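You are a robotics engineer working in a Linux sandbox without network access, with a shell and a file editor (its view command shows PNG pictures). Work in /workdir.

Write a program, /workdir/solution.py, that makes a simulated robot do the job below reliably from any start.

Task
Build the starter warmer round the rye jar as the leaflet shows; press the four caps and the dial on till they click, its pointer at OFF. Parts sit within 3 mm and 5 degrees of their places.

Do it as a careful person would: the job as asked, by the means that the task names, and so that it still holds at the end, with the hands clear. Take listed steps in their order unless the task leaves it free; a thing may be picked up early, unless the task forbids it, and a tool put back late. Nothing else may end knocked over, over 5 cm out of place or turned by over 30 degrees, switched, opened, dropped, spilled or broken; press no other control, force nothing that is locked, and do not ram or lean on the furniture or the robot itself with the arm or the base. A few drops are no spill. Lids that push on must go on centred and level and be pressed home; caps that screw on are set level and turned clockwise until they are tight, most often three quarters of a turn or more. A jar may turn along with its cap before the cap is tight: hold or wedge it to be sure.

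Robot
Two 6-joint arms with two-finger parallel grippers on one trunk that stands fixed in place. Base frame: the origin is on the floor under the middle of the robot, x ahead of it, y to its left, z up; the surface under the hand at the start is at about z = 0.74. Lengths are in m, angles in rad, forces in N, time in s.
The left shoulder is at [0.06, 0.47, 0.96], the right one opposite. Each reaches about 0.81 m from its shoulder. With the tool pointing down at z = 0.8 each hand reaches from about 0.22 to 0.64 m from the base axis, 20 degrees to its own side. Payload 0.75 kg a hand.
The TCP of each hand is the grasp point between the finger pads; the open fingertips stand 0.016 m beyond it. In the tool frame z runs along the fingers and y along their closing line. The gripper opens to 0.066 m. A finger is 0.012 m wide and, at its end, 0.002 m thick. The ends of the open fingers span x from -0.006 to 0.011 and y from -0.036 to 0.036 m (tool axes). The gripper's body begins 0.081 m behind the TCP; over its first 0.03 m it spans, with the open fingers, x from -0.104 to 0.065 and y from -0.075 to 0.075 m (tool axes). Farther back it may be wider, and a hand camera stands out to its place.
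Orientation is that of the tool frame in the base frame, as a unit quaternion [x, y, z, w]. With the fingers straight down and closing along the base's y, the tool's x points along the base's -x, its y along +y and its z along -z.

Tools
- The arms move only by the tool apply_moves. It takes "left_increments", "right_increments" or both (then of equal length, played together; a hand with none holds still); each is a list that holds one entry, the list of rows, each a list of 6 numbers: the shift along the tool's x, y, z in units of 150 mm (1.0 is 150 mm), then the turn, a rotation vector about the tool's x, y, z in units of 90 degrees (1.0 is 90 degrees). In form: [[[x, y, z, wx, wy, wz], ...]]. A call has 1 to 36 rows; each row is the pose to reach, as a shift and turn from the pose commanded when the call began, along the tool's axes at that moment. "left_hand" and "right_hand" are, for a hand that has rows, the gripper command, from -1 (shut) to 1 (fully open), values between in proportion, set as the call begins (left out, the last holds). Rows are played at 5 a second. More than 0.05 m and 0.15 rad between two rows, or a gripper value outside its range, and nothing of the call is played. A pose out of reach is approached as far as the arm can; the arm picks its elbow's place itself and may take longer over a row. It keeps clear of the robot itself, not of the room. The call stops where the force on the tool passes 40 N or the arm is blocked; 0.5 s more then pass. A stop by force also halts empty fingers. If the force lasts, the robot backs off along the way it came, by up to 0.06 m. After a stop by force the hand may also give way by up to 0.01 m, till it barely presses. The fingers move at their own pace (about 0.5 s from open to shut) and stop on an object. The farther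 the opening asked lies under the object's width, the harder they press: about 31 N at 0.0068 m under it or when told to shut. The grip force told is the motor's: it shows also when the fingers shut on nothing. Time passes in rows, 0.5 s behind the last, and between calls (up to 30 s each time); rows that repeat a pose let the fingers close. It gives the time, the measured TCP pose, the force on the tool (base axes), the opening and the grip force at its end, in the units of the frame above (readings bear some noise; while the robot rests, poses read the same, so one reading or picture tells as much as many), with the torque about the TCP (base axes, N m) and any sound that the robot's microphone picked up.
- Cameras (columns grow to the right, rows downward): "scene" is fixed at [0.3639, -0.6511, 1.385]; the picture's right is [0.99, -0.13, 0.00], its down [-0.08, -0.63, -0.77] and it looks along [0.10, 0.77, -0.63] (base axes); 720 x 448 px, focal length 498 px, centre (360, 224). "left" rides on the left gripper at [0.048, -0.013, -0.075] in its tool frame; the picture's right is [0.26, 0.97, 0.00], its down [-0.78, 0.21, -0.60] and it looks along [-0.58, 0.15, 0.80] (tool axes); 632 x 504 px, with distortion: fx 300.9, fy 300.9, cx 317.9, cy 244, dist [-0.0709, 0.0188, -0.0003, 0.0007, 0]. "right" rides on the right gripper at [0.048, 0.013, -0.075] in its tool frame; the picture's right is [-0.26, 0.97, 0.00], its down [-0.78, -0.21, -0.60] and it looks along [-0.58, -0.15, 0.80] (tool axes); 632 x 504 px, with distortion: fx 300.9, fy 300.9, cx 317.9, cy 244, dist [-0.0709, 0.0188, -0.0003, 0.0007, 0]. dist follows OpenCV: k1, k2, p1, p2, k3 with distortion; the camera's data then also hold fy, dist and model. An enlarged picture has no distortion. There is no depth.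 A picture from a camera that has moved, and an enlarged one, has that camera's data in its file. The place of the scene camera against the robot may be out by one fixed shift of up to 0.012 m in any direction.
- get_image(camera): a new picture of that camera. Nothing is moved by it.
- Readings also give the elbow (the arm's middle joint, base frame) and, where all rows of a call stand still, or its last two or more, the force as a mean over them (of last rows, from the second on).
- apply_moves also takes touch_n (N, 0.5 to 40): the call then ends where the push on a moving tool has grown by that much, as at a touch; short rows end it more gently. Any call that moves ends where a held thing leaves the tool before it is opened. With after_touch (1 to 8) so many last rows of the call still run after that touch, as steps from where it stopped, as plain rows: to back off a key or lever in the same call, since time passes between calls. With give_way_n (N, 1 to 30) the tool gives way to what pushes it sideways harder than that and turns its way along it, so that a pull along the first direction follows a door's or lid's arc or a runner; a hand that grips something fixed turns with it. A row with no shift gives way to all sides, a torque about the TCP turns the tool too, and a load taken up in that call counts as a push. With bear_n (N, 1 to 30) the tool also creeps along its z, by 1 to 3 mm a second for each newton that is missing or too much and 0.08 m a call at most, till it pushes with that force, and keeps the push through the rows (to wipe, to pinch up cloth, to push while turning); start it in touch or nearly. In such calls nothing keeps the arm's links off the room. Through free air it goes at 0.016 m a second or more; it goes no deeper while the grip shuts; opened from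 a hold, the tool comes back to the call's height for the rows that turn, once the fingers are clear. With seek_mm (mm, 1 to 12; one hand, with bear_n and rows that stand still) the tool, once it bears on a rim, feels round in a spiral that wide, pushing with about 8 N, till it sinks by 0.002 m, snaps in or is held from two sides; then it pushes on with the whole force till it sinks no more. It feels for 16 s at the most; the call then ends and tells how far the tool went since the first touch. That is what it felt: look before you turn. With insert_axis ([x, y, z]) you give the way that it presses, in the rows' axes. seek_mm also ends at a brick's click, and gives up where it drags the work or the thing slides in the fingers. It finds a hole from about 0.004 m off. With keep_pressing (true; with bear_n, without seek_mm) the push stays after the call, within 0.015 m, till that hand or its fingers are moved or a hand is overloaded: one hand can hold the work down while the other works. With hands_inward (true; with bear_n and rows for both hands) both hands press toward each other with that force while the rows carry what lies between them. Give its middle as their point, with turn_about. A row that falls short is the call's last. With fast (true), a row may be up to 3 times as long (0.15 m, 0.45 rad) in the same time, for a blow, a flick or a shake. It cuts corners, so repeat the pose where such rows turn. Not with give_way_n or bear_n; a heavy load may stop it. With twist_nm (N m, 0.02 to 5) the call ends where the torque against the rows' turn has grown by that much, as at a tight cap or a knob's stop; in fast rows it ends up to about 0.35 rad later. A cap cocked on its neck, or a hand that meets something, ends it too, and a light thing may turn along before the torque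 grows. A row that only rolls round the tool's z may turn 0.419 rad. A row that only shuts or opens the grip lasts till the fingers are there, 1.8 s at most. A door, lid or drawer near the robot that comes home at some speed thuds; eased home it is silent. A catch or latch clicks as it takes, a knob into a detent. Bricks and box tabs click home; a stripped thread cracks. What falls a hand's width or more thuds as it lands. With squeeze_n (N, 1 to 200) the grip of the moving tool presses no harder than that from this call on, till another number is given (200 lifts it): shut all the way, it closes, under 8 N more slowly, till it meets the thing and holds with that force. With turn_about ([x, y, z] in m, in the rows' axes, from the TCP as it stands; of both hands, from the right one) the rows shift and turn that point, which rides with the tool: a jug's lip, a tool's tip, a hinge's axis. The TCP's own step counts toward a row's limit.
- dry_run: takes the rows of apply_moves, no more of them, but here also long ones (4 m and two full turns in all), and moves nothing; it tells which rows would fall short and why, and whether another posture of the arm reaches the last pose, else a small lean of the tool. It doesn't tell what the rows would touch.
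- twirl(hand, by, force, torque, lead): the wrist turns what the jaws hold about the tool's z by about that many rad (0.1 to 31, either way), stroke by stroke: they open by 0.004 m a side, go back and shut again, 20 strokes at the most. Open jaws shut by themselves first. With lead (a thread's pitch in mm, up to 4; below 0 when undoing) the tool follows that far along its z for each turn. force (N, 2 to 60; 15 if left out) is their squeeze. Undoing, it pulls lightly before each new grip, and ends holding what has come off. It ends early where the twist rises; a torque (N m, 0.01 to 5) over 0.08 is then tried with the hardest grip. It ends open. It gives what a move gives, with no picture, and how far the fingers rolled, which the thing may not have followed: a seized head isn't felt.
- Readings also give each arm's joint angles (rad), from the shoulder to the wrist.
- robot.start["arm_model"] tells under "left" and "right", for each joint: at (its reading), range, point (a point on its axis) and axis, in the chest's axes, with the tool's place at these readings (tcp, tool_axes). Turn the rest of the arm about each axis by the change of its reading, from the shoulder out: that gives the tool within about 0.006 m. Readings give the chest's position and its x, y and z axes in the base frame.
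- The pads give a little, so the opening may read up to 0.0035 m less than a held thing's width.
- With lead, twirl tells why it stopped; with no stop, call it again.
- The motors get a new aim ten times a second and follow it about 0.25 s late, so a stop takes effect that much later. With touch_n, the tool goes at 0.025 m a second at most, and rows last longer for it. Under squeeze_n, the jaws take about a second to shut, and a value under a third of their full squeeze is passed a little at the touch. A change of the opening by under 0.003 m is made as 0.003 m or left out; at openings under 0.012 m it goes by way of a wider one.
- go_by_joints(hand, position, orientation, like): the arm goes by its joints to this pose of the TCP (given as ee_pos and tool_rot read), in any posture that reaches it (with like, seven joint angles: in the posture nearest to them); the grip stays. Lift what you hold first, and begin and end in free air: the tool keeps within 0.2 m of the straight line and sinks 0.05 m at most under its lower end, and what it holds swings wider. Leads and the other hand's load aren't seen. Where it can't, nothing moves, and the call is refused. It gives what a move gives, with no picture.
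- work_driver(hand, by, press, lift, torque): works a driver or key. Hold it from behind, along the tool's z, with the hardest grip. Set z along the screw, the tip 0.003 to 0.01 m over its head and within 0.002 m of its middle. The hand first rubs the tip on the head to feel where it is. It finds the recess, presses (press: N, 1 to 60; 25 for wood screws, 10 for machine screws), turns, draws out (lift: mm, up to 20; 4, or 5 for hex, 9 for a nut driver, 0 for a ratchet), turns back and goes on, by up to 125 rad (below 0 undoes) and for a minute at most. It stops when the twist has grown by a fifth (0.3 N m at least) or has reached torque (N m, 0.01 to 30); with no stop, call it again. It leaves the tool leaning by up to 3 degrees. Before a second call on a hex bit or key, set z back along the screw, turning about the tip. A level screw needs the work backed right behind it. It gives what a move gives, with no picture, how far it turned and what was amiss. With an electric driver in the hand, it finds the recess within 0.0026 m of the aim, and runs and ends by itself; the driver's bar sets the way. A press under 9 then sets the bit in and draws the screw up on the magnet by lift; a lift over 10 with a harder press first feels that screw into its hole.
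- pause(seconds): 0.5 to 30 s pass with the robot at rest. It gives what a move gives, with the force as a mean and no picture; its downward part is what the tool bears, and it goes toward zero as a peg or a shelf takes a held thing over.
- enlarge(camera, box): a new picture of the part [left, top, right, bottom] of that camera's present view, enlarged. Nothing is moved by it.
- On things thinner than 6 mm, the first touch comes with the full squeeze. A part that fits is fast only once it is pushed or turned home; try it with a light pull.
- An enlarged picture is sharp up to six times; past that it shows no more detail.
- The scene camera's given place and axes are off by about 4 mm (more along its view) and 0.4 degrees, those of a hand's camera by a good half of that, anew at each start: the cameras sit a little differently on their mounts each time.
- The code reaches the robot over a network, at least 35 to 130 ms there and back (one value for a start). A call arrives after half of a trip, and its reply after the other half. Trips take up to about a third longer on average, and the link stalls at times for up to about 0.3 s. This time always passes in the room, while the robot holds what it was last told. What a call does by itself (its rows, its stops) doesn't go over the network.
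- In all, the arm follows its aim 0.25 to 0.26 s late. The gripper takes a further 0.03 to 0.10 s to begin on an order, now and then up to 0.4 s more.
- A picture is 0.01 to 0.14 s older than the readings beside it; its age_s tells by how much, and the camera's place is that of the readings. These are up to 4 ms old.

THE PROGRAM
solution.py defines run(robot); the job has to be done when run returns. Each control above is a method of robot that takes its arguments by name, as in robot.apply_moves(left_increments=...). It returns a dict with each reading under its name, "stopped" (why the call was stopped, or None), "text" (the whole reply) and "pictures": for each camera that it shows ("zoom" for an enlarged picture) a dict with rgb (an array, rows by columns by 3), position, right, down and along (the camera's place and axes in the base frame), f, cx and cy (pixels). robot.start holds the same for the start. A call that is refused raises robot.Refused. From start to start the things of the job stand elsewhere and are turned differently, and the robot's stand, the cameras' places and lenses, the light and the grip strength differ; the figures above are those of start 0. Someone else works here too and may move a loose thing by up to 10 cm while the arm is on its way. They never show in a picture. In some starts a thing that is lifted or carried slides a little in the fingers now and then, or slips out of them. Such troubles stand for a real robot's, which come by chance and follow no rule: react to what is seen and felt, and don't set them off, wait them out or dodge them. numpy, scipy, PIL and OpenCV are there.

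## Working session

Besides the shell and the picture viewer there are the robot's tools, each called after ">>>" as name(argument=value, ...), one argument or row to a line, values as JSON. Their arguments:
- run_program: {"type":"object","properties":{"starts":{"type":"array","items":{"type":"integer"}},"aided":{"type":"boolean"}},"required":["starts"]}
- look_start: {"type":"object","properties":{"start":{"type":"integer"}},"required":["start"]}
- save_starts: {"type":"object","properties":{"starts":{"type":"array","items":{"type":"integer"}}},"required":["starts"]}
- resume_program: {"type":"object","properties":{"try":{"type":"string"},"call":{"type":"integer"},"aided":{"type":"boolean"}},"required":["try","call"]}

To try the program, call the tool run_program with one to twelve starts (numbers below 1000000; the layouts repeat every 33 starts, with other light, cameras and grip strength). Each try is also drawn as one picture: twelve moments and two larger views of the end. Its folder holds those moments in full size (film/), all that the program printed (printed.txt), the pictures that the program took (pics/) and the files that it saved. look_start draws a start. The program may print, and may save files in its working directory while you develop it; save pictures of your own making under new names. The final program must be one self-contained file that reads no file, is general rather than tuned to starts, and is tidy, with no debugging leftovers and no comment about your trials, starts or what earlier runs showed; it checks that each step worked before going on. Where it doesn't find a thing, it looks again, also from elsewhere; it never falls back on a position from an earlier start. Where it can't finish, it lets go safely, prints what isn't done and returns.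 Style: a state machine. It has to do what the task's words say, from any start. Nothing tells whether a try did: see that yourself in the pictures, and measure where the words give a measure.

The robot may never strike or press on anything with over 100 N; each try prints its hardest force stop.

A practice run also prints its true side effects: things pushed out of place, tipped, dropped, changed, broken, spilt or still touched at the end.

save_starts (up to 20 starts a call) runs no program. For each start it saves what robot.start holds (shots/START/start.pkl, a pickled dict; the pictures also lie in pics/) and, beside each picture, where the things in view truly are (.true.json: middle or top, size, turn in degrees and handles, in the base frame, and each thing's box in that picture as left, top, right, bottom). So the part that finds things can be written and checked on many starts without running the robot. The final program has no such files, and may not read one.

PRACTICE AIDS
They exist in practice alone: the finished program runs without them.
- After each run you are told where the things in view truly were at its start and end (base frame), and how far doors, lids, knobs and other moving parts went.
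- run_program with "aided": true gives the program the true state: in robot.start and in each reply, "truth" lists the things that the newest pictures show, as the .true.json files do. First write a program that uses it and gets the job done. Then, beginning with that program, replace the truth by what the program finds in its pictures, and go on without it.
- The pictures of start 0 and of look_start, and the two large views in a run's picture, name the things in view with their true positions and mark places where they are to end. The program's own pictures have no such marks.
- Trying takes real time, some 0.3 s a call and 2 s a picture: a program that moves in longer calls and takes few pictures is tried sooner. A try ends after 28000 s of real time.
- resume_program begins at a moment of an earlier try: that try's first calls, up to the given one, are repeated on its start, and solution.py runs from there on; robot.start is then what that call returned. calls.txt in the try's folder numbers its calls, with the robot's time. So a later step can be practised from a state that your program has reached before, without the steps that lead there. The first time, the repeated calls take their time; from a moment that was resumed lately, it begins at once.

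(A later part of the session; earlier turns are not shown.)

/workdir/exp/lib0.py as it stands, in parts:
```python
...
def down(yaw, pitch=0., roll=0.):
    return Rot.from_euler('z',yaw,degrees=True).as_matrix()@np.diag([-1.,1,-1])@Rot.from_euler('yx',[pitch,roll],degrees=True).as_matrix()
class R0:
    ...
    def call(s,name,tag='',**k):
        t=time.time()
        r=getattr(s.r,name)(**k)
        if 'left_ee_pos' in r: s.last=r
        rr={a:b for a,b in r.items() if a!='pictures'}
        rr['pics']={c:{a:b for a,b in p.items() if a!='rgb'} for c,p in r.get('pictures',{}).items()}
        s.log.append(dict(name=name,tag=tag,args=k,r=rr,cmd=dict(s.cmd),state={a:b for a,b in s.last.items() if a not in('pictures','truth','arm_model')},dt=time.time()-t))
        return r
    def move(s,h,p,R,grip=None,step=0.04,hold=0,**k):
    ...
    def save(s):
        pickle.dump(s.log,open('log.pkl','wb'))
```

View /workdir/tmp/a.png

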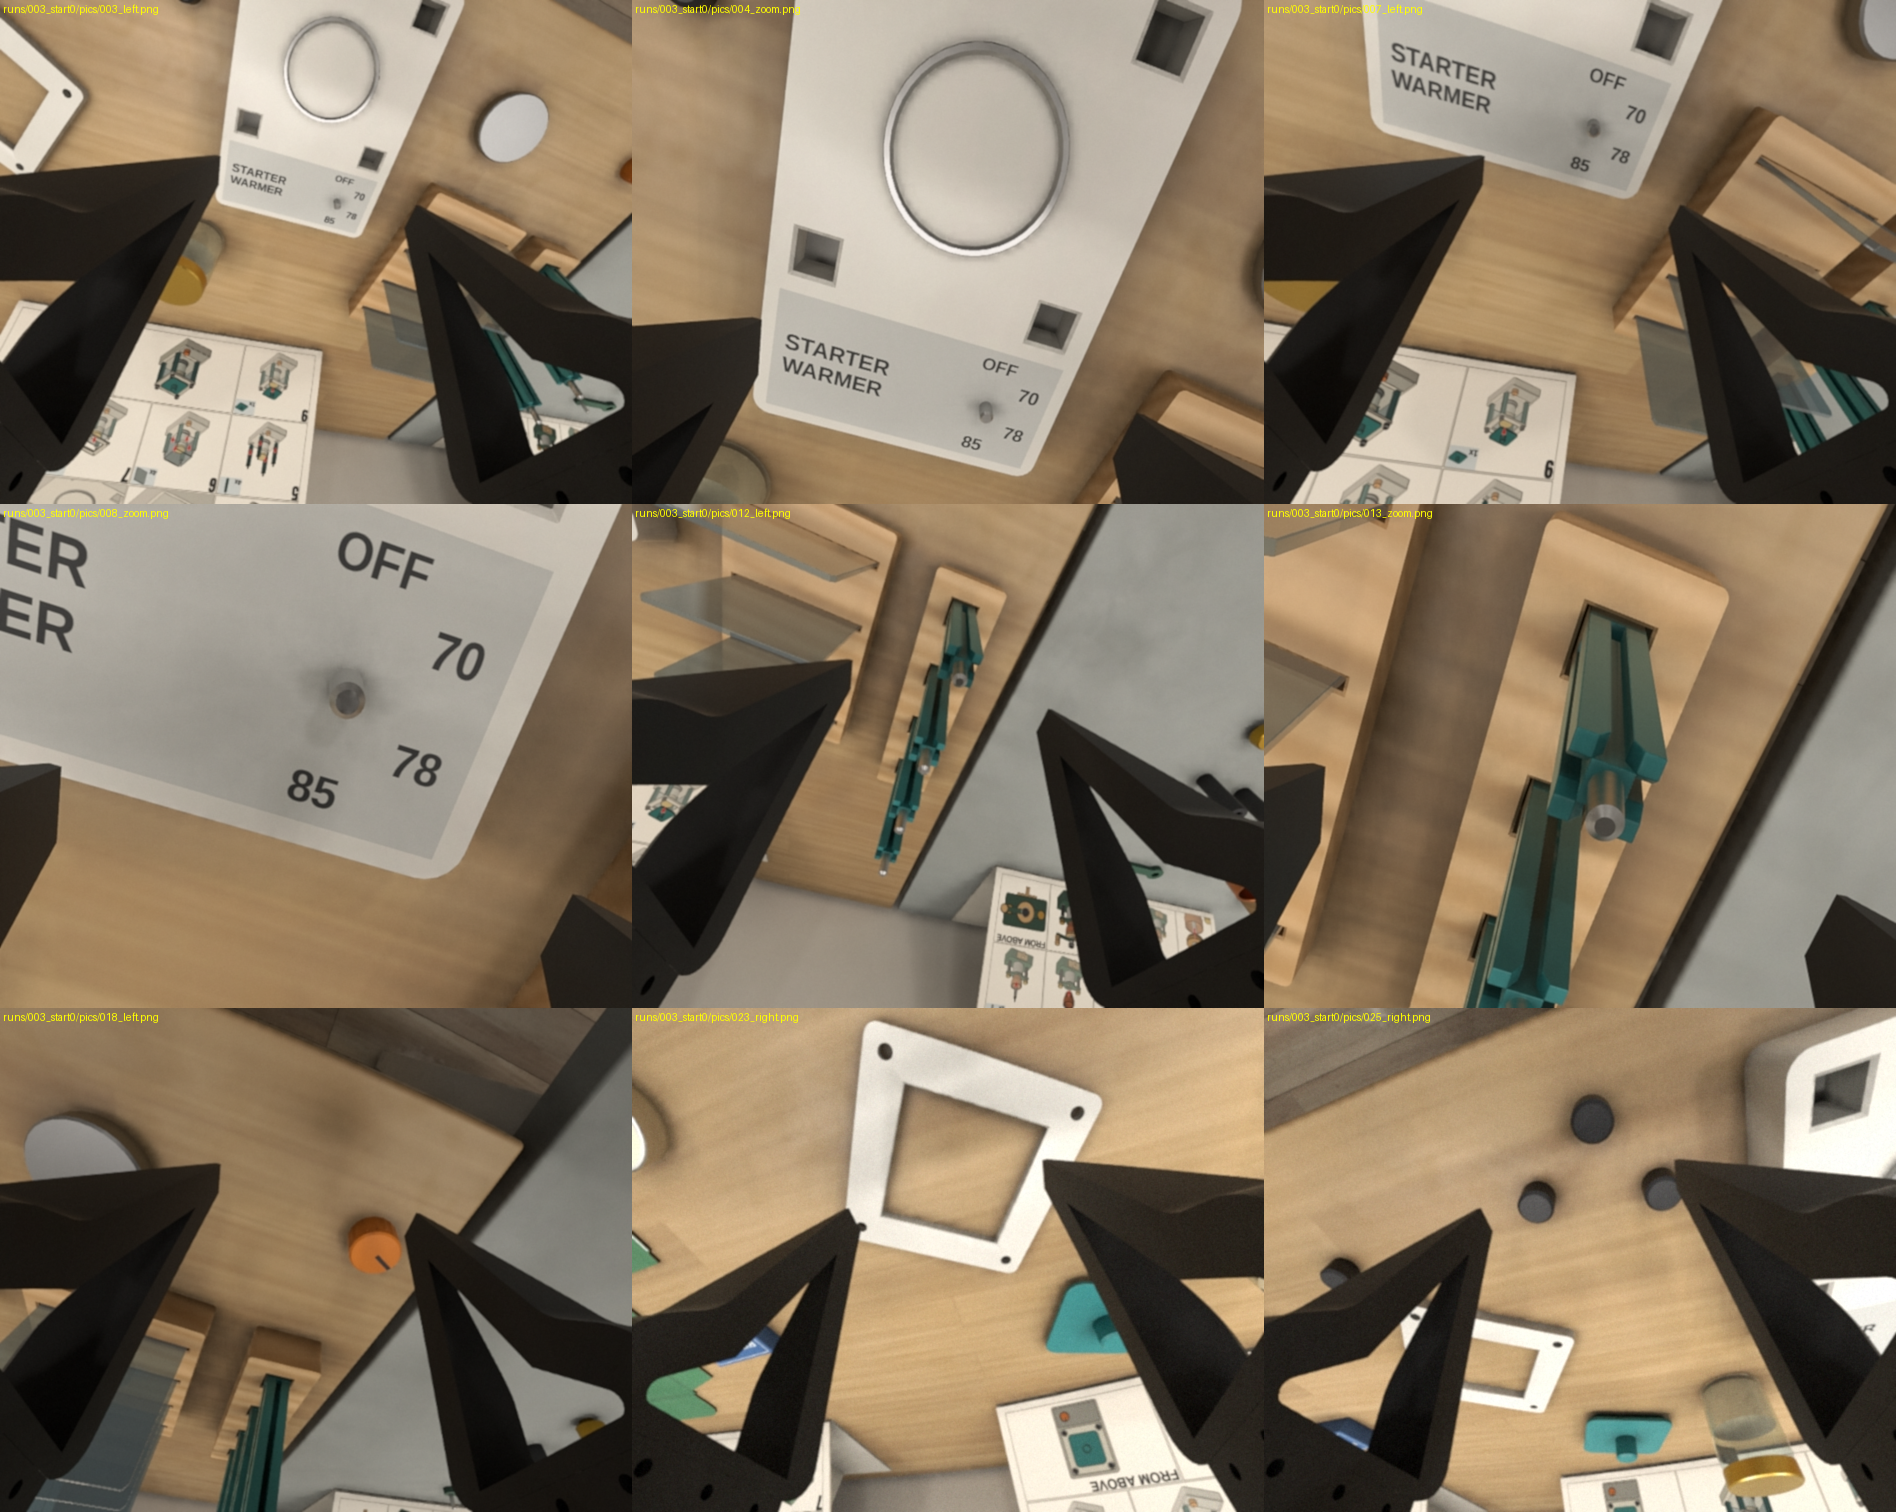

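```bash
cd /workdir; cat > tools.py <<'EOF'
import json, numpy as np, cv2, pickle
from PIL import Image
def loadpic(path):
    d=json.load(open(path.replace('.png','.json')))
    for k in('position','right','down','along'): d[k]=np.array(d[k])
    d['rgb']=np.array(Image.open(path).convert('RGB'))
    return d
def rect(d,z,x0,x1,y0,y1,res,R=None,t=None):
    xs=np.arange(x0,x1,res); ys=np.arange(y1,y0,-res)
    X,Y=np.meshgrid(xs,ys); P=np.stack([X,Y,np.full_like(X,z)],-1)
    if R is not None: P=P@R.T+t
    Q=(P-d['position'])@np.stack([d['right'],d['down'],d['along']],1)
    u=Q[...,0]/Q[...,2]*d['f']+d['cx']; v=Q[...,1]/Q[...,2]*d['f']+d['cy']
    return cv2.remap(d['rgb'],u.astype('f4'),v.astype('f4'),cv2.INTER_CUBIC)
def grid(im,x0,y1,res,step=0.01):
    im=im.copy();h,w=im.shape[:2]
    o=im.copy()
    for x in np.arange(np.ceil(x0/step)*step,x0+w*res,step):
        u=int(round((x-x0)/res)); cv2.line(o,(u,0),(u,h),(255,0,0),1); cv2.putText(im,'%d'%round(x*1e3),(u,12),0,0.4,(0,0,255),1)
    for y in np.arange(np.floor(y1/step)*step,y1-h*res,-step):
        v=int(round((y1-y)/res)); cv2.line(o,(0,v),(w,v),(255,0,0),1); cv2.putText(im,'%d'%round(y*1e3),(0,v),0,0.4,(0,0,255),1)
    return cv2.addWeighted(im,0.75,o,0.25,0)
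EOF
python3 - <<'EOF'
import sys; sys.path.insert(0,'/workdir')
from tools import *
from scipy.spatial.transform import Rotation as Rot
d=loadpic('/workdir/runs/002_start0/pics/008_zoom.png')
R=Rot.from_euler('z',93,degrees=True).as_matrix()
im=rect(d,0.770,-0.09,0.09,-0.115,0.115,0.00025,R,np.array([0.378,0.064,0]))
Image.fromarray(grid(im,-0.09,0.115,0.00025)).save('/workdir/tmp/a.png')
EOF
```

```text
(no output)
```

View /workdir/tmp/a.png

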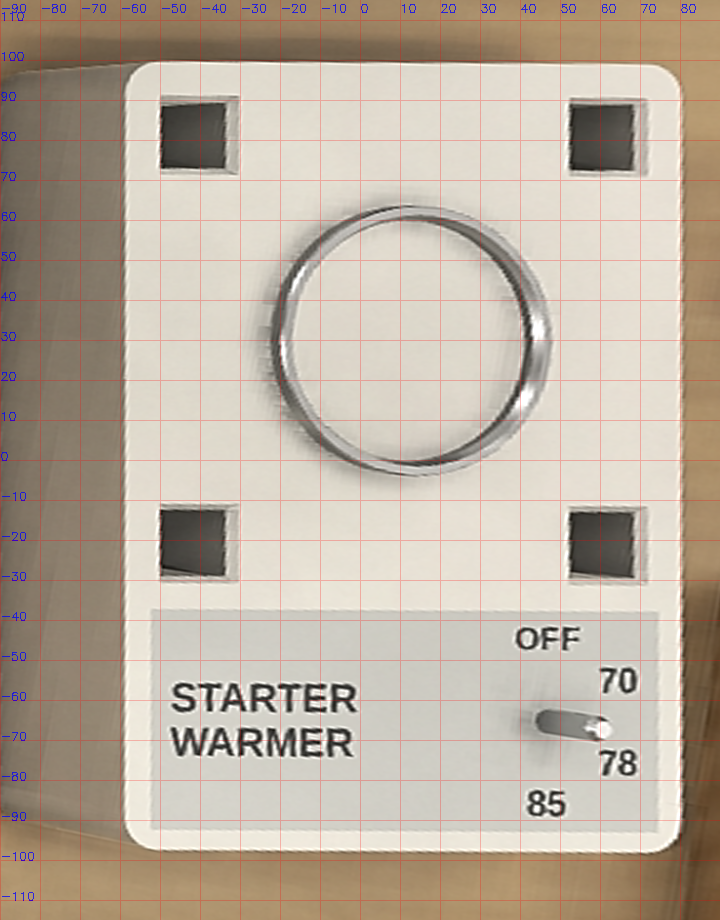

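```bash
cd /workdir; cat > exp/e2.py <<'EOF'
def run(robot):
    s=R0(robot)
    b=[t for t in robot.start['truth'] if t['name']=='warmer base'][0]
    c=np.array(b['centre']); c[2]=0.772
    Rb=Rot.from_euler('z',b['yaw'],degrees=True).as_matrix()
    corners=np.array([[x,y,0] for x in(-.068,.068) for y in(-.0965,.0965)])@Rb.T+c
    rng=np.random.default_rng(1)
    s.move('right',[0.3,-0.40,1.05],down(0))
    for h,sg,n in (('left',1,36),('right',-1,14)):
        cp=np.array([0.048,-0.013*sg,-0.075]); cR=np.array([[0.26*sg,0.97,0],[-0.78,0.21*sg,-0.6],[-0.58,0.15*sg,0.8]]).T
        k=0; yaw0=0
        while k<n:
            p=np.array([rng.uniform(.25,.56),sg*rng.uniform(-.1,.40),rng.uniform(.93,1.06)])
            yaw=rng.uniform(-150,110)*sg
            R=down(yaw,rng.normal()*10,rng.normal()*7)
            if np.linalg.norm(p[:2]-[0.06,0.47*sg])>0.64 or np.linalg.norm(p[:2]-[0.06,0.47*sg])<0.25 or abs(yaw-yaw0)>150: continue
            Q=(corners-(p+R@cp))@(R@cR); u=Q[:,:2]/Q[:,2:]*301+[318,244]
            if (u[:,1]<-10).any() or (u[:,1]>260).any() or (abs(u[:,0]-318)>200).any(): continue
            yaw0=yaw
            s.move(h,p,R,hold=4)
            s.call('pause',seconds=0.5)
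            s.call('get_image',camera=h,tag='cal')
            if k%6==0:
                for d in ([0.03,0.02,0.02],[-0.03,-0.02,-0.02]):
                    s.move(h,p+d,R@Rot.from_rotvec(np.array(d)*4).as_matrix())
                    s.move(h,p,R,hold=4); s.call('pause',seconds=0.5)
                    s.call('get_image',camera=h,tag='cal')
            k+=1
        s.move(h,[0.3,0.40*sg,1.05],down(0))
    s.save()
EOF
cat exp/lib0.py exp/e2.py > solution.py
```

```text
(no output)
```

>>> run_program(
  starts=[0,7],
  aided=true,
)

```text
start 0: the program ran to its end; ended at 298 s after 225 calls; force stops 0; side effects: sw pane1 is still touched; sw pane3 is still touched; picture: runs/004_start0/film.png
truly, at the start (base frame, m): warmer base middle [0.378, 0.064, 0.762], turned 93.0 degrees; heat plate middle [0.338, 0.223, 0.746], turned -98.0 degrees; rye starter jar middle [0.548, -0.014, 0.778], turned 30.0 degrees; corner post middle [0.446, 0.35, 0.813], turned -90.0 degrees; warmer pane middle [0.432, 0.239, 0.794], turned -94.0 degrees; corner post middle [0.496, 0.35, 0.813], turned -90.0 degrees; warmer pane middle [0.477, 0.236, 0.794], turned -94.0 degrees; corner post middle [0.546, 0.35, 0.813], turned -90.0 degrees; warmer pane middle [0.522, 0.233, 0.794], turned -94.0 degrees; corner post middle [0.596, 0.35, 0.813], turned -90.0 degrees; warmer pane middle [0.567, 0.23, 0.794], turned -94.0 degrees; top frame middle [0.449, -0.206, 0.744], turned 148.0 degrees; warmer lid middle [0.606, -0.122, 0.755], turned 71.0 degrees; post cap middle [0.293, -0.072, 0.746], turned -91.0 degrees; post cap middle [0.334, -0.049, 0.746], turned -169.0 degrees; post cap middle [0.333, -0.093, 0.746], turned -34.0 degrees
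truly, at the end (base frame, m): warmer base middle [0.378, 0.064, 0.762], turned 93.0 degrees; heat plate middle [0.338, 0.223, 0.746], turned -98.0 degrees; rye starter jar middle [0.548, -0.014, 0.778], turned 30.0 degrees; corner post middle [0.446, 0.35, 0.813], turned -88.0 degrees; warmer pane middle [0.507, 0.258, 0.838], turned -81.0 degrees; corner post middle [0.496, 0.352, 0.813], turned -88.0 degrees; warmer pane middle [0.544, 0.265, 0.826], turned -81.0 degrees; corner post middle [0.546, 0.353, 0.813], turned -88.0 degrees; warmer pane middle [0.592, 0.27, 0.811], turned -81.0 degrees; corner post middle [0.596, 0.354, 0.813], turned -88.0 degrees; warmer pane middle [0.636, 0.279, 0.796], turned -81.0 degrees; top frame middle [0.449, -0.206, 0.744], turned 148.0 degrees; warmer lid middle [0.606, -0.122, 0.755], turned 71.0 degrees; post cap middle [0.293, -0.072, 0.746], turned -91.0 degrees; post cap middle [0.334, -0.049, 0.746], turned -169.0 degrees; post cap middle [0.333, -0.093, 0.746], turned -34.0 degrees
3.7 -103.8   19.3] rot [ -2.68   3.26 -29.76] F [-3.0, -3.3, -1.2] open 0.066 None
right t 245.0 cmd [ 0.4336 -0.0252  0.9886] err mm [ -10.6 -165.     4.6] rot [ -3.71   4.54 -30.  ] F [6.6, 5.0, 1.0] open 0.066 None
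right t 249.0 cmd [ 0.3318 -0.0225  0.9679] err mm [   2.5 -114.     8.9] rot [ -3.8    3.84 -29.81] F [4.8, 5.1, 0.6] open 0.066 None
right t 251.3 cmd [ 0.3618 -0.0025  0.9879] err mm [   6.1 -133.2   15.5] rot [ -2.35   3.69 -29.49] F [-3.9, -4.7, -2.9] open 0.066 None
right t 253.2 cmd [ 0.3318 -0.0225  0.9679] err mm [   4.2 -115.8    8.4] rot [ -4.18   3.75 -30.12] F [4.5, 6.0, 1.1] open 0.066 None
right t 255.4 cmd [ 0.3018 -0.0425  0.9479] err mm [ -1.6 -98.1  11.7] rot [ -4.27   3.4  -30.19] F [3.2, 5.4, 0.3] open 0.066 None
right t 257.3 cmd [ 0.3318 -0.0225  0.9679] err mm [   1.2 -115.3   19.9] rot [ -2.66   3.22 -29.54] F [-3.3, -6.1, -1.7] open 0.066 None
right t 262.5 cmd [ 0.2515 -0.0442  1.0431] err mm [  9.8 -69.1  14.3] rot [ -4.     3.44 -29.87] F [2.7, 4.3, 1.0] open 0.066 None
right t 265.8 cmd [0.2536 0.0608 1.0058] err mm [ 56.5 -85.5  18.5] rot [ -2.77   3.46 -29.47] F [-3.8, -9.3, -4.8] open 0.066 None
right t 269.5 cmd [ 0.3795 -0.0762  1.0064] err mm [ -25.4 -127.4   11.2] rot [ -3.78   4.16 -30.21] F [5.5, 3.3, 0.7] open 0.066 None
right t 273.0 cmd [0.3402 0.028  1.0537] err mm [  29.1 -123.5   15.4] rot [ -2.47   3.42 -30.02] F [-6.8, -6.1, -4.4] open 0.066 None
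right t 279.1 cmd [ 0.2691 -0.04    1.0414] err mm [  9.7 -75.7  12.7] rot [ -4.41   3.72 -30.25] F [3.3, 7.3, 2.7] open 0.066 None
right t 282.7 cmd [0.3603 0.0015 1.0381] err mm [  13.5 -134.9   17.8] rot [ -3.04   3.4  -29.32] F [-4.1, -5.1, -2.0] open 0.066 None
right t 285.0 cmd [0.3903 0.0215 1.0581] err mm [  22.2 -150.9   16.8] rot [ -2.58   3.43 -29.49] F [-6.5, -7.1, -4.6] open 0.066 None
right t 286.9 cmd [0.3603 0.0015 1.0381] err mm [  18.6 -127.8    2.4] rot [ -4.31   4.14 -29.91] F [7.1, 6.8, 2.3] open 0.066 None
right t 289.1 cmd [ 0.3303 -0.0185  1.0181] err mm [  11.4 -112.1    7.9] rot [ -4.47   3.8  -29.95] F [5.1, 5.2, 1.2] open 0.066 None
right t 291.0 cmd [0.3603 0.0015 1.0381] err mm [  16.  -132.9   18.7] rot [ -2.74   3.45 -29.99] F [-5.6, -4.7, -3.5] open 0.066 None
right t 294.7 cmd [ 0.3751 -0.1398  0.9515] err mm [ -59.9 -117.6   19. ] rot [ -3.24   3.94 -29.53] F [4.1, 2.7, 1.0] open 0.066 None
right t 298.4 cmd [ 0.3  -0.4   1.05] err mm [-177.3  -44.7   35.6] rot [ -2.43   3.82 -29.09] F [1.1, -0.1, -2.0] open 0.066 None

start 7: the program ran to its end; ended at 271 s after 225 calls; force stops 1, the hardest at 40 N; side effects: none; picture: runs/004_start7/film.png
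truly, at the start (base frame, m): warmer base middle [0.447, 0.054, 0.762], turned -88.0 degrees; heat plate middle [0.335, 0.209, 0.746], turned -38.0 degrees; rye starter jar middle [0.649, 0.09, 0.778], turned -85.0 degrees; corner post middle [0.48, 0.346, 0.813], turned -84.0 degrees; warmer pane middle [0.454, 0.23, 0.794], turned -90.0 degrees; corner post middle [0.529, 0.352, 0.813], turned -84.0 degrees; warmer pane middle [0.499, 0.23, 0.794], turned -90.0 degrees; corner post middle [0.579, 0.358, 0.813], turned -84.0 degrees; warmer pane middle [0.544, 0.23, 0.794], turned -90.0 degrees; corner post middle [0.629, 0.363, 0.813], turned -84.0 degrees; warmer pane middle [0.589, 0.229, 0.794], turned -90.0 degrees; top frame middle [0.442, -0.115, 0.744], turned -90.0 degrees; warmer lid middle [0.638, -0.094, 0.755], turned -2.0 degrees; post cap middle [0.31, 0.051, 0.746], turned -66.0 degrees; post cap middle [0.28, -0.076, 0.746], turned -10.0 degrees; post cap middle [0.302, -0.178, 0.746], turned -79.0 degrees
truly, at the end (base frame, m): warmer base middle [0.449, 0.052, 0.762], turned -88.0 degrees; heat plate middle [0.335, 0.209, 0.746], turned -38.0 degrees; rye starter jar middle [0.649, 0.09, 0.778], turned -85.0 degrees; corner post middle [0.48, 0.346, 0.813], turned -84.0 degrees; warmer pane middle [0.45, 0.231, 0.794], turned -94.0 degrees; corner post middle [0.529, 0.352, 0.813], turned -84.0 degrees; warmer pane middle [0.495, 0.227, 0.794], turned -94.0 degrees; corner post middle [0.579, 0.358, 0.813], turned -84.0 degrees; warmer pane middle [0.542, 0.223, 0.794], turned -94.0 degrees; corner post middle [0.629, 0.363, 0.813], turned -84.0 degrees; warmer pane middle [0.587, 0.219, 0.794], turned -94.0 degrees; top frame middle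 [0.442, -0.115, 0.744], turned -90.0 degrees; warmer lid middle [0.638, -0.094, 0.755], turned -2.0 degrees; post cap middle [0.31, 0.051, 0.746], turned -66.0 degrees; post cap middle [0.28, -0.076, 0.746], turned -10.0 degrees; post cap middle [0.302, -0.178, 0.746], turned -79.0 degrees
5186 -0.0742  1.0455] err mm [-54.5 -52.6  -5. ] rot [-0.05  7.66 -7.82] F [-6.2, -5.2, -2.9] open 0.0659 None
right t 222.8 cmd [ 0.3004 -0.262   1.0482] err mm [-73.9 -18.   22.9] rot [ 0.12  7.95 -7.64] F [4.4, 2.4, 0.9] open 0.0659 None
right t 226.0 cmd [0.4309 0.004  1.0158] err mm [-66.8 -73.   13.1] rot [ 2.96  6.22 -7.27] F [-2.8, -3.6, -1.2] open 0.0659 None
right t 227.9 cmd [0.4609 0.024  1.0358] err mm [-96.4 -92.   -4.2] rot [12.34  4.37 -3.97] F [0.5, -0.4, 1.4] open 0.0659 None
right t 229.8 cmd [0.4309 0.004  1.0158] err mm [-102.1  -87.4  -27.7] rot [ 9.7   6.04 -4.62] F [0.3, 1.1, -1.9] open 0.0659 None
right t 231.9 cmd [ 0.4009 -0.016   0.9958] err mm [-103.2  -79.8  -21.8] rot [10.47  5.36 -4.38] F [3.7, 5.0, 0.7] open 0.0659 None
right t 233.7 cmd [0.4309 0.004  1.0158] err mm [-105.9  -86.8   -8. ] rot [12.21  4.51 -3.88] F [-3.9, -6.2, -3.0] open 0.0659 None
right t 236.9 cmd [0.3469 0.0367 0.9565] err mm [-102.   -69.4   -6.4] rot [10.22  5.   -4.34] F [3.2, 6.0, -0.1] open 0.0659 None
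right t 240.4 cmd [ 0.3258 -0.138   1.0383] err mm [-113.7  -78.6  -31.6] rot [11.59  4.64 -4.1 ] F [2.0, 3.1, 0.9] open 0.0659 None
right t 243.7 cmd [ 0.3751 -0.1398  0.9515] err mm [-119.9  -63.9  -25.1] rot [12.5   4.09 -3.58] F [-0.3, -0.3, 2.8] open 0.0659 None
right t 248.6 cmd [ 0.428  -0.0236  1.0437] err mm [-104.3  -93.4  -14. ] rot [12.06  4.68 -4.45] F [-2.9, -3.8, -2.2] open 0.0659 None
right t 252.5 cmd [ 0.4473 -0.2863  0.9952] err mm [-125.   -73.8  -68.3] rot [12.29  4.   -4.13] F [0.0, 1.1, 0.5] open 0.0659 None
right t 256.1 cmd [ 0.3604 -0.1163  1.0482] err mm [-111.1  -87.5  -27. ] rot [12.31  4.27 -4.24] F [-2.7, -2.8, -2.4] open 0.0659 None
right t 258.2 cmd [ 0.3904 -0.0963  1.0682] err mm [-107.4  -93.5  -25.6] rot [12.36  4.65 -3.87] F [-2.4, -3.7, -2.2] open 0.0659 None
right t 259.9 cmd [ 0.3604 -0.1163  1.0482] err mm [-110.7  -83.8  -31.5] rot [11.32  5.12 -4.58] F [4.3, 4.1, 1.4] open 0.0659 None
right t 262.0 cmd [ 0.3304 -0.1363  1.0282] err mm [-110.8  -76.4  -31.7] rot [11.3   4.55 -4.23] F [3.5, 3.0, 0.4] open 0.0659 None
right t 263.8 cmd [ 0.3604 -0.1163  1.0482] err mm [-111.6  -86.4  -27.5] rot [12.29  4.43 -4.22] F [-1.9, -2.6, -2.4] open 0.0659 None
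right t 267.3 cmd [ 0.3568 -0.184   0.997 ] err mm [-120.1  -70.9  -42.8] rot [11.71  4.86 -4.05] F [3.8, 2.3, 0.6] open 0.0659 None
right t 270.8 cmd [ 0.3  -0.4   1.05] err mm [-134.3  -71.9  -83.3] rot [12.75  3.9  -3.79] F [-2.5, 1.7, -1.9] open 0.0659 None
```

```bash
cd /workdir; ls runs; head -30 runs/004_start0/printed.txt
```

```text
002_start0
003_start0
004_start0
004_start7
right t 2.2 cmd [ 0.3  -0.4   1.05] err mm [ 2.7  3.6 -0.5] rot [0.46 0.46 0.  ] F [5.3, 0.7, 1.9] open 0.066 None
left t 6.6 cmd [0.3745 0.0476 1.0401] err mm [-1.9  0.3  2.4] rot [ 0.07 -0.05  0.04] F [-0.8, 2.6, -0.3] open 0.066 None
left t 8.7 cmd [0.4045 0.0676 1.0601] err mm [-32.  -19.9 -17.5] rot [-7.97 -5.06  1.27] F [-0.4, 3.1, 0.7] open 0.066 None
left t 10.7 cmd [0.3745 0.0476 1.0401] err mm [-27.9 -24.1 -33.7] rot [-6.11 -4.43  1.21] F [3.8, -9.4, 1.4] open 0.066 None
left t 13.0 cmd [0.3445 0.0276 1.0201] err mm [-24.5 -28.9 -34. ] rot [-6.11 -4.26  1.45] F [3.8, -8.7, 0.7] open 0.066 None
left t 14.8 cmd [0.3745 0.0476 1.0401] err mm [-27.9 -23.5 -18.7] rot [-7.86 -5.13  1.14] F [-4.7, 9.5, -3.7] open 0.066 None
left t 20.7 cmd [0.4242 0.0939 1.0329] err mm [-27.3 -25.3 -37. ] rot [-6.63 -3.74  0.69] F [6.0, -5.5, 1.6] open 0.066 None
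left t 24.6 cmd [0.3328 0.0416 1.0372] err mm [-27.5 -24.  -27. ] rot [-7.33 -5.08  1.32] F [-1.2, 3.5, -2.1] open 0.066 None
left t 30.9 cmd [0.4119 0.1395 1.0003] err mm [-24.2 -31.4 -35. ] rot [-7.46 -4.52  1.15] F [2.1, -1.8, -0.1] open 0.066 None
left t 34.5 cmd [0.3028 0.2069 0.935 ] err mm [-20.5 -41.3 -50.9] rot [-7.1  -4.73  1.41] F [4.0, -3.0, -1.1] open 0.066 None
left t 39.8 cmd [0.2989 0.0381 0.9847] err mm [-22.8 -31.5 -23.9] rot [-7.78 -5.37  0.85] F [-2.3, 5.7, -1.6] open 0.066 None
left t 44.3 cmd [0.4149 0.0815 1.0447] err mm [-30.8 -24.4 -20.8] rot [-8.01 -4.99  1.27] F [-5.7, 7.9, -3.7] open 0.066 None
left t 46.6 cmd [0.4449 0.1015 1.0647] err mm [-40.6 -28.1 -29.6] rot [-9.75 -7.66  2.42] F [0.2, 0.0, 0.9] open 0.066 None
left t 48.5 cmd [0.4149 0.0815 1.0447] err mm [-36.9 -30.4 -49.6] rot [-7.49 -5.69  2.18] F [-0.7, -0.7, -3.0] open 0.066 None
left t 50.8 cmd [0.3849 0.0615 1.0247] err mm [-31.5 -34.7 -44.1] rot [-7.87 -6.31  2.13] F [4.1, -8.1, 1.3] open 0.066 None
left t 52.6 cmd [0.4149 0.0815 1.0447] err mm [-39.3 -29.5 -28.2] rot [-9.59 -7.27  1.97] F [-5.2, 7.9, -2.7] open 0.066 None
left t 55.9 cmd [0.4003 0.1357 1.0433] err mm [-39.5 -33.5 -51.4] rot [-8.24 -6.34  2.26] F [4.6, -6.6, 1.6] open 0.066 None
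left t 61.1 cmd [ 0.2714 -0.055   1.0384] err mm [-31.2 -37.7 -21.8] rot [-9.27 -7.7   2.16] F [-3.4, 9.1, -4.5] open 0.066 None
left t 63.4 cmd [ 0.328  -0.0446  0.9867] err mm [-81.8 -47.2  13.9] rot [-20.88  -0.9  -64.32] F [0.0, -0.5, 0.1] open 0.066 None
left t 66.7 cmd [ 0.2856 -0.0369  1.0568] err mm [-38.7   2.8  -7.5] rot [-20.55  -0.33 -64.32] F [2.9, -9.8, 4.3] open 0.066 None
left t 70.6 cmd [0.2805 0.0426 1.0541] err mm [ 33.8 -37.8 -28.9] rot [-21.2   -0.24 -64.  ] F [2.5, -4.3, 0.1] open 0.066 None
left t 75.1 cmd [0.3286 0.0137 1.0581] err mm [-17.4 -60.1   2.9] rot [-21.94  -2.1  -64.25] F [-4.9, 8.5, -4.7] open 0.066 None
left t 77.7 cmd [0.3586 0.0337 1.0781] err mm [-15.6 -95.7   4.1] rot [-21.99  -2.04 -64.3 ] F [-0.1, -0.3, 1.1] open 0.066 None
left t 79.5 cmd [0.3286 0.0137 1.0581] err mm [-16.4 -62.6 -20.7] rot [-20.7    0.53 -63.97] F [0.8, -0.5, -3.0] open 0.066 None
left t 81.8 cmd [ 0.2986 -0.0063  1.0381] err mm [-18.6 -32.  -13.4] rot [-21.5   -0.84 -64.37] F [5.2, -9.3, 2.8] open 0.066 None
left t 83.7 cmd [0.3286 0.0137 1.0581] err mm [-19.  -59.3   2.7] rot [-21.57  -1.59 -64.16] F [-4.7, 7.4, -3.3] open 0.066 None
left t 88.3 cmd [0.2621 0.1563 1.0045] err mm [ 136.2 -111.   -44.8] rot [-22.09  -2.29 -64.29] F [-0.8, 0.0, 1.9] open 0.066 None
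left t 91.8 cmd [0.4018 0.2512 1.0428] err mm [  58.3 -237.6  -67.7] rot [-9.11 20.49  8.61] F [-1.8, 1.4, 1.3] open 0.066 None
left t 93.9 cmd [0.4351 0.0823 1.0444] err mm [ 25.1 -68.6 -69.5] rot [-36.78   4.23   1.31] F [-0.2, -0.5, 2.6] open 0.066 None
left t 97.7 cmd [0.41   0.2063 1.023 ] err mm [  15.  -105.1 -150.7] rot [-35.67   5.93   1.47] F [5.0, -3.7, -1.4] open 0.066 None
```

```bash
cd /workdir; python3 - <<'EOF'
import json,pickle,numpy as np
np.set_printoptions(precision=4,suppress=True,linewidth=200)
for s in range(20):
    d=pickle.load(open(f'/workdir/shots/{s}/start.pkl','rb'))
    o=[]
    T={t['name']:t for t in json.load(open(f'/workdir/shots/{s}/pics/000_scene.true.json'))['things']}
    for h in('left','right'):
        m=d['arm_model'][h];P=np.array(m['point'])
        o.append((P[1],np.round([np.linalg.norm(P[3]-P[1]),np.linalg.norm(P[5]-P[3]),np.linalg.norm(np.array(m['tcp'])-P[5])],4)))
    b=T.get('warmer base')
    print(s,o[0][0],o[0][1],o[1][0],b and (b['centre'],b['yaw'],np.round([np.linalg.norm(np.array(b['centre'][:2])-k[0][:2]) for k in o],3)), d['pictures']['left']['f'],d['pictures']['left']['rgb'].shape,d['pictures']['right']['f'],d['pictures']['scene']['f'])
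L=pickle.load(open('runs/004_start0/log.pkl','rb'))
for l in L[3:6]: print(l['r']['text'][:200], l['dt']); print(l['r']['text'][-600:])
EOF
```

```text
0 [0.06 0.47 0.  ] [0.3059 0.3    0.1997] [ 0.06 -0.47  0.  ] ([0.378, 0.064, 0.762], 93.0, array([0.516, 0.622])) 300.9 (504, 632, 3) 300.9 497.5
1 [0.06 0.47 0.  ] [0.3058 0.3    0.1997] [ 0.06 -0.47  0.  ] ([0.434, -0.01, 0.762], -90.0, array([0.609, 0.593])) 300.9 (504, 632, 3) 300.9 531.2
2 [0.06 0.47 0.  ] [0.3059 0.3001 0.1997] [ 0.06 -0.47  0.  ] ([0.475, -0.015, 0.762], 175.0, array([0.638, 0.616])) 300.9 (504, 632, 3) 300.9 615.4
3 [0.06 0.47 0.  ] [0.3059 0.3001 0.1998] [ 0.06 -0.47  0.  ] ([0.496, 0.053, 0.762], -88.0, array([0.603, 0.681])) 300.9 (504, 632, 3) 300.9 615.4
4 [0.06 0.47 0.  ] [0.3058 0.3001 0.1997] [ 0.06 -0.47  0.  ] ([0.402, -0.031, 0.762], -98.0, array([0.607, 0.556])) 300.9 (504, 632, 3) 300.9 615.4
5 [0.06 0.47 0.  ] [0.3058 0.3001 0.1998] [ 0.06 -0.47  0.  ] ([0.553, 0.032, 0.762], -95.0, array([0.659, 0.704])) 300.9 (504, 632, 3) 300.9 543.5
6 [0.06 0.47 0.  ] [0.3058 0.3    0.1997] [ 0.06 -0.47  0.  ] ([0.486, 0.114, 0.762], -104.0, array([0.555, 0.723])) 300.9 (504, 632, 3) 300.9 586.8
7 [0.06 0.47 0.  ] [0.3058 0.3    0.1997] [ 0.06 -0.47  0.  ] ([0.447, 0.054, 0.762], -88.0, array([0.568, 0.651])) 300.9 (504, 632, 3) 300.9 615.4
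8 [0.06 0.47 0.  ] [0.3059 0.3    0.1997] [ 0.06 -0.47  0.  ] ([0.429, 0.088, 0.762], -87.0, array([0.531, 0.669])) 300.9 (504, 632, 3) 300.9 605.2
9 [0.06 0.47 0.  ] [0.3059 0.3    0.1997] [ 0.06 -0.47  0.  ] ([0.473, 0.075, 0.762], -90.0, array([0.571, 0.684])) 300.9 (504, 632, 3) 300.9 615.4
10 [0.06 0.47 0.  ] [0.3059 0.3    0.1997] [ 0.06 -0.47  0.  ] ([0.44, 0.172, 0.762], -87.0, array([0.483, 0.746])) 300.9 (504, 632, 3) 300.9 506.0
11 [0.06 0.47 0.  ] [0.3058 0.3    0.1997] [ 0.06 -0.47  0.  ] ([0.483, 0.085, 0.762], -91.0, array([0.572, 0.698])) 300.9 (504, 632, 3) 300.9 462.5
12 [0.06 0.47 0.  ] [0.3058 0.3    0.1997] [ 0.06 -0.47  0.  ] ([0.473, 0.025, 0.762], -90.0, array([0.607, 0.645])) 300.9 (504, 632, 3) 300.9 536.5
13 [0.06 0.47 0.  ] [0.3058 0.3    0.1997] [ 0.06 -0.47  0.  ] ([0.604, 0.133, 0.762], 173.0, array([0.64 , 0.812])) 300.9 (504, 632, 3) 300.9 615.4
14 [0.06 0.47 0.  ] [0.3058 0.3001 0.1997] [ 0.06 -0.47  0.  ] ([0.446, 0.015, 0.762], -97.0, array([0.597, 0.62 ])) 300.9 (504, 632, 3) 300.9 510.8
15 [0.06 0.47 0.  ] [0.3058 0.3    0.1997] [ 0.06 -0.47  0.  ] ([0.456, 0.122, 0.762], -86.0, array([0.527, 0.712])) 300.9 (504, 632, 3) 300.9 615.4
16 [0.06 0.47 0.  ] [0.3058 0.3    0.1997] [ 0.06 -0.47  0.  ] ([0.475, 0.086, 0.762], -88.0, array([0.565, 0.694])) 300.9 (504, 632, 3) 300.9 550.0
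17 [0.06 0.47 0.  ] [0.3058 0.3    0.1998] [ 0.06 -0.47  0.  ] ([0.469, 0.017, 0.762], -90.0, array([0.61 , 0.636])) 300.9 (504, 632, 3) 300.9 479.7
18 [0.06 0.47 0.  ] [0.3059 0.3    0.1997] [ 0.06 -0.47  0.  ] ([0.47, 0.073, 0.762], 83.0, array([0.571, 0.68 ])) 300.9 (504, 632, 3) 300.9 434.3
19 [0.06 0.47 0.  ] [0.3058 0.3    0.1997] [ 0.06 -0.47  0.  ] ([0.409, 0.075, 0.762], 90.0, array([0.527, 0.647])) 300.9 (504, 632, 3) 300.9 615.4
taken 0.7073731422424316
taken
time_s: 8.7
left_ee_pos: [0.3725, 0.0477, 1.0426]
left_tool_rot: [0.834, 0.517, 0.187, -0.049]
left_wrist_force: [-0.4, 3.1, 0.7]
left_ft_torque: [-0.13, -0.03, -0.05]
left_opening: 0.066
left_grasp_f 0.4682791233062744
]
left hand out of reach, approached as far as the arm can: row 1 (row 1: the arm is stretched; short by 0.022 m and 0.087 rad)
right_ee_pos: [0.3013, -0.398, 1.049]
right_tool_rot: [0.002, 1.0, 0.004, -0.005]
right_wrist_force: [3.7, 0.6, 0.8]
right_ft_torque: [-0.04, -0.06, 0.01]
right_opening: 0.066
right_grasp_force: 0.0
right_joint angles: [0.283, -0.347, 0.0, 1.963, 0.01, 1.534, 0.284]
right_elbow: [0.016, -0.4829, 1.262]
left joints allow a turn about the tool's z of: [1.92, -4.189]
chest position: [-0.0001, 0.0001, 0.9599]
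chest axes: [[1.0, 0.0, 0.0], [0.0, 1.0, 0.0], [0.0, 0.0, 1.0]]
time_s: 10.7
left_ee_pos: [0.3466, 0.0235, 1.0064]
left_tool_rot: [0.822, 0.536, 0.19, 0.013]
left_wrist_force: [3.8, -9.4, 1.4]
left_mean force: [4.3, -9.53, 2.42]
left_ft_torque: [0.15, 0.04, 0.03]
 0.9012231826782227
les: [1.141, 0.672, 0.0, 0.785, -0.386, 1.707, -0.895]
left_elbow: [0.1569, 0.2578, 1.1581]
right_ee_pos: [0.3011, -0.3981, 1.0489]
right_tool_rot: [0.002, 1.0, 0.005, -0.005]
right_wrist_force: [2.7, 0.6, -0.2]
right_mean force: [3.36, 0.99, 0.9]
right_ft_torque: [0.0, -0.09, 0.0]
right_opening: 0.066
right_grasp_force: 0.1
right_joint angles: [0.283, -0.347, 0.0, 1.965, 0.01, 1.534, 0.284]
right_elbow: [0.016, -0.4829, 1.262]
left joints allow a turn about the tool's z of: [2.094, -3.84]
chest position: [-0.0001, 0.0001, 0.9599]
chest axes: [[1.0, 0.0, 0.0], [0.0, 1.0, 0.0], [0.0, 0.0, 1.0]]
```

```bash
cd /workdir; python3 - <<'EOF'
import json,pickle,numpy as np
np.set_printoptions(precision=4,suppress=True,linewidth=200)
for r in('004_start0','004_start7','003_start0'):
    L=pickle.load(open(f'runs/{r}/log.pkl','rb'))
    for n in('apply_moves','pause','get_image','enlarge'):
        d=[l['dt'] for l in L if l['name']==n]
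        if d: print(r,n,len(d),np.mean(d),np.sum(d))
    t=np.array([l['state']['time_s'] for l in L]); dts=np.diff(t); d=np.array([l['dt'] for l in L[1:]]); m=np.array([l['name']=='apply_moves' for l in L[1:]])
    print(np.polyfit(dts[m],d[m],1))
EOF
ls -la --time-style=full-iso runs/004_start0 runs/004_start7 | head -30; python3 -c "import mujoco" ; pip list 2>/dev/null | head -40
```

```text
004_start0 apply_moves 89 1.6357401462083452 145.58087301254272
004_start0 pause 68 0.7930342414799858 53.92632842063904
004_start0 get_image 68 0.9012914335026461 61.28781747817993
[0.5429 0.2848]
004_start7 apply_moves 89 1.2281013311964741 109.3010184764862
004_start7 pause 68 0.6185988012482139 42.06471848487854
004_start7 get_image 68 0.8440014474532184 57.39209842681885
[0.5128 0.089 ]
003_start0 apply_moves 13 0.7361605167388916 9.57008671760559
003_start0 get_image 6 0.8233408133188883 4.94004487991333
003_start0 enlarge 3 0.6282336711883545 1.8847010135650635
[0.3673 0.1486]
runs/004_start0:
total 2548
drwxr-xr-x 4 agent agent    4096 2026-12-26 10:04:00.380479392 +0000 .
drwxr-xr-x 6 agent agent    4096 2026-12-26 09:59:12.816492306 +0000 ..
-rw-r--r-- 1 agent agent    4667 1970-01-01 00:00:00.000000000 +0000 calls.txt
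drwxr-xr-x 2 agent agent    4096 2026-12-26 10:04:00.340479393 +0000 film
-rw-r--r-- 1 agent agent 1541086 1970-01-01 00:00:00.000000000 +0000 film.png
-rw-r--r-- 1 agent agent 1022439 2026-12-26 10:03:34.472480555 +0000 log.pkl
drwxr-xr-x 2 agent agent    4096 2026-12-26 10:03:31.996588391 +0000 pics
-rw-r--r-- 1 agent agent   11599 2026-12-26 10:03:34.444480556 +0000 printed.txt
-rw-r--r-- 1 agent agent    3386 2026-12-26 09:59:12.448480968 +0000 solution.py

runs/004_start7:
total 2552
drwxr-xr-x 4 agent agent    4096 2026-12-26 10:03:01.420482040 +0000 .
drwxr-xr-x 6 agent agent    4096 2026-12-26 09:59:12.816492306 +0000 ..
-rw-r--r-- 1 agent agent    4658 1970-01-01 00:00:00.000000000 +0000 calls.txt
drwxr-xr-x 2 agent agent    4096 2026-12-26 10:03:01.356482042 +0000 film
-rw-r--r-- 1 agent agent 1544500 1970-01-01 00:00:00.000000000 +0000 film.png
-rw-r--r-- 1 agent agent 1020711 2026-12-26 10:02:42.776482877 +0000 log.pkl
drwxr-xr-x 2 agent agent    4096 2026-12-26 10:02:41.495265587 +0000 pics
-rw-r--r-- 1 agent agent   11878 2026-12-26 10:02:42.748482878 +0000 printed.txt
-rw-r--r-- 1 agent agent    3386 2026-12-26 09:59:12.821358316 +0000 solution.py
```

```bash
cd /workdir; cat > exp/kin0.py <<'EOF'
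import numpy as np
from scipy.spatial.transform import Rotation as Rot
IDX=[0,1,3,4,5,6]
def rot(w): return Rot.from_rotvec(w).as_matrix()
class Kin:
    def __init__(s,m,chest):
        s.at=np.array(m['at'])[IDX]; s.pt=np.array(m['point'])[IDX]+chest; s.ax=np.array(m['axis'])[IDX]
        s.ax/=np.linalg.norm(s.ax,axis=1)[:,None]
        s.tcp=np.array(m['tcp'])+chest; s.R=Rot.from_matrix(np.array(m['tool_axes']).T).as_matrix()
    def fk(s,q,full=False):
        R=np.eye(3);t=np.zeros(3);A=[];P=[]
        for i in range(6):
            A.append(R@s.ax[i]);P.append(R@s.pt[i]+t)
            r=rot(s.ax[i]*(q[i]-s.at[i])); t=t+R@(s.pt[i]-r@s.pt[i]); R=R@r
        if full: return R@s.tcp+t,R@s.R,np.array(P),np.array(A)
        return R@s.tcp+t,R@s.R
    def jac(s,q):
        p,R,P,A=s.fk(q,True); return np.r_[np.cross(A,p-P).T,A.T]
    def refine(s,q,p,R):
        for _ in range(4):
            a,B=s.fk(q); q=q+np.linalg.lstsq(s.jac(q),np.r_[p-a,Rot.from_matrix(R@B.T).as_rotvec()],rcond=1e-4)[0]
        return q
EOF
python3 - <<'EOF'
import sys; sys.path.insert(0,'/workdir/exp')
from kin0 import *
import pickle
np.set_printoptions(precision=4,suppress=True,linewidth=200)
st=pickle.load(open('/workdir/shots/0/start.pkl','rb'))
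L=pickle.load(open('/workdir/runs/004_start0/log.pkl','rb'))
for h in('left','right'):
    K=Kin(st['arm_model'][h],np.array([0,0,0.96]))
    print(h,K.fk(np.zeros(6),True))
    E=[];C=[]
    for l in L:
        if l['name']=='get_image' and l['args']['camera']==h:
            s=l['state'];q=np.array(s[h+'_joint angles'])[IDX];p,R=K.fk(q);Rr=Rot.from_quat(s[h+'_tool_rot']).as_matrix()
            E.append(np.r_[(p-s[h+'_ee_pos'])*1e3,Rot.from_matrix(R@Rr.T).as_rotvec(degrees=True)])
            c=l['r']['pics'][h]; C.append(np.r_[Rr.T@(c['position']-s[h+'_ee_pos']),(Rr.T@np.stack([c['right'],c['down'],c['along']],1)).T.ravel()])
    print(np.mean(E,0),np.std(E,0)); print(np.mean(C,0),np.std(C,0))
for s in range(6):
    st=pickle.load(open(f'/workdir/shots/{s}/start.pkl','rb'))
    for h in('left','right'):
        K=Kin(st['arm_model'][h],np.array([0,0,0.96])); c=st['pictures'][h]
        print(s,h,K.R.T@(c['position']-K.tcp),(K.R.T@np.stack([c['right'],c['down'],c['along']],1)).T.ravel(),c['cx'],c['cy'],c['dist'])
EOF
```

```text
left (array([0.1194, 0.4699, 1.7598]), array([[ 1.    ,  0.0008, -0.001 ],
       [-0.0008,  1.    , -0.    ],
       [ 0.001 ,  0.    ,  1.    ]]), array([[0.06  , 0.47  , 0.912 ],
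       [0.06  , 0.47  , 0.96  ],
       [0.1195, 0.4701, 1.26  ],
       [0.1196, 0.47  , 1.46  ],
       [0.1195, 0.47  , 1.5601],
       [0.1196, 0.47  , 1.6648]]), array([[ 0.    ,  0.    , -1.    ],
       [ 0.0001,  1.    ,  0.    ],
       [ 0.0001,  1.    ,  0.    ],
       [ 0.0001,  0.    , -1.    ],
       [ 0.0001,  1.    , -0.    ],
       [ 0.0002,  0.    , -1.    ]]))
[-0.1036 -0.0161  0.0161  0.0133  0.0024 -0.0013] [0.2644 0.2267 0.4135 0.0686 0.0636 0.0658]
[ 0.0479 -0.0126 -0.0746  0.256   0.9667 -0.0006 -0.7759  0.2051 -0.5965 -0.5765  0.1531  0.8026] [0.0004 0.0005 0.0002 0.0009 0.0002 0.0011 0.0007 0.0009 0.001  0.0009 0.0011 0.0007]
right (array([ 0.1195, -0.47  ,  1.7599]), array([[ 1.    , -0.001 , -0.0007],
       [ 0.001 ,  1.    ,  0.    ],
       [ 0.0007, -0.    ,  1.    ]]), array([[ 0.06  , -0.47  ,  0.9119],
       [ 0.06  , -0.47  ,  0.96  ],
       [ 0.1196, -0.47  ,  1.26  ],
       [ 0.1196, -0.47  ,  1.46  ],
       [ 0.1196, -0.47  ,  1.56  ],
       [ 0.1196, -0.47  ,  1.6648]]), array([[ 0.    ,  0.    ,  1.    ],
       [-0.    ,  1.    ,  0.    ],
       [-0.    ,  1.    , -0.    ],
       [ 0.0001, -0.    ,  1.    ],
       [-0.0001,  1.    , -0.    ],
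       [ 0.0001,  0.    ,  1.    ]]))
[-0.0392  0.0071  0.0018 -0.0103  0.0145 -0.0196] [0.2795 0.2365 0.3109 0.0619 0.071  0.063 ]
[ 0.0476  0.0123 -0.075  -0.2566  0.9665 -0.0004 -0.7756 -0.2062 -0.5965 -0.5767 -0.1527  0.8026] [0.0004 0.0003 0.0002 0.0008 0.0002 0.0011 0.0007 0.001  0.0008 0.0008 0.0009 0.0006]
0 left [ 0.0481 -0.0125 -0.0744] [ 0.2559  0.9667 -0.0012 -0.7759  0.2048 -0.5967 -0.5766  0.1536  0.8025] 317.9 244.0 [-0.0709  0.0188 -0.0003  0.0007  0.    ]
0 right [ 0.0474  0.0122 -0.0752] [-0.2562  0.9665 -0.0009 -0.7758 -0.2063 -0.5963 -0.5766 -0.1521  0.8027] 317.9 244.0 [-0.0709  0.0188 -0.0003  0.0007  0.    ]
1 left [ 0.0479 -0.0129 -0.0744] [ 0.2549  0.967  -0.0008 -0.7762  0.204  -0.5966 -0.5767  0.1526  0.8025] 317.9 244.0 [-0.0709  0.0188 -0.0003  0.0007  0.    ]
1 right [ 0.0471  0.0133 -0.0749] [-0.2573  0.9664 -0.0002 -0.7758 -0.2067 -0.5963 -0.5762 -0.1533  0.8028] 317.9 244.0 [-0.0709  0.0188 -0.0003  0.0007  0.    ]
2 left [ 0.0475 -0.0132 -0.0742] [ 0.2553  0.9668 -0.0014 -0.776   0.2041 -0.5969 -0.5769  0.1535  0.8022] 317.9 244.0 [-0.0709  0.0188 -0.0003  0.0007  0.    ]
2 right [ 0.0475  0.0136 -0.0748] [-0.2568  0.9665 -0.001  -0.7754 -0.2068 -0.5966 -0.5769 -0.1523  0.8025] 317.9 244.0 [-0.0709  0.0188 -0.0003  0.0007  0.    ]
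3 left [ 0.0473 -0.013  -0.0744] [ 0.2553  0.9669  0.     -0.7759  0.2049 -0.5966 -0.5769  0.1523  0.8025] 317.9 244.0 [-0.0709  0.0188 -0.0003  0.0007  0.    ]
3 right [ 0.0478  0.0132 -0.0747] [-0.2567  0.9665  0.0003 -0.7755 -0.2058 -0.5969 -0.5768 -0.1535  0.8024] 317.9 244.0 [-0.0709  0.0188 -0.0003  0.0007  0.    ]
4 left [ 0.0476 -0.0119 -0.0742] [ 0.2574  0.9663  0.0007 -0.7758  0.2071 -0.5961 -0.5761  0.1528  0.803 ] 317.9 244.0 [-0.0709  0.0188 -0.0003  0.0007  0.    ]
4 right [ 0.048   0.0118 -0.0747] [-0.2543  0.9671  0.0008 -0.7762 -0.2036 -0.5967 -0.5768 -0.1523  0.8025] 317.9 244.0 [-0.0709  0.0188 -0.0003  0.0007  0.    ]
5 left [ 0.0472 -0.0127 -0.074 ] [ 0.2578  0.9662  0.0002 -0.7752  0.207  -0.5968 -0.5767  0.1536  0.8024] 317.9 244.0 [-0.0709  0.0188 -0.0003  0.0007  0.    ]
5 right [ 0.0485  0.0131 -0.0749] [-0.2543  0.9672  0.0002 -0.7757 -0.2038 -0.5972 -0.5776 -0.152   0.8021] 317.9 244.0 [-0.0709  0.0188 -0.0003  0.0007  0.    ]
```

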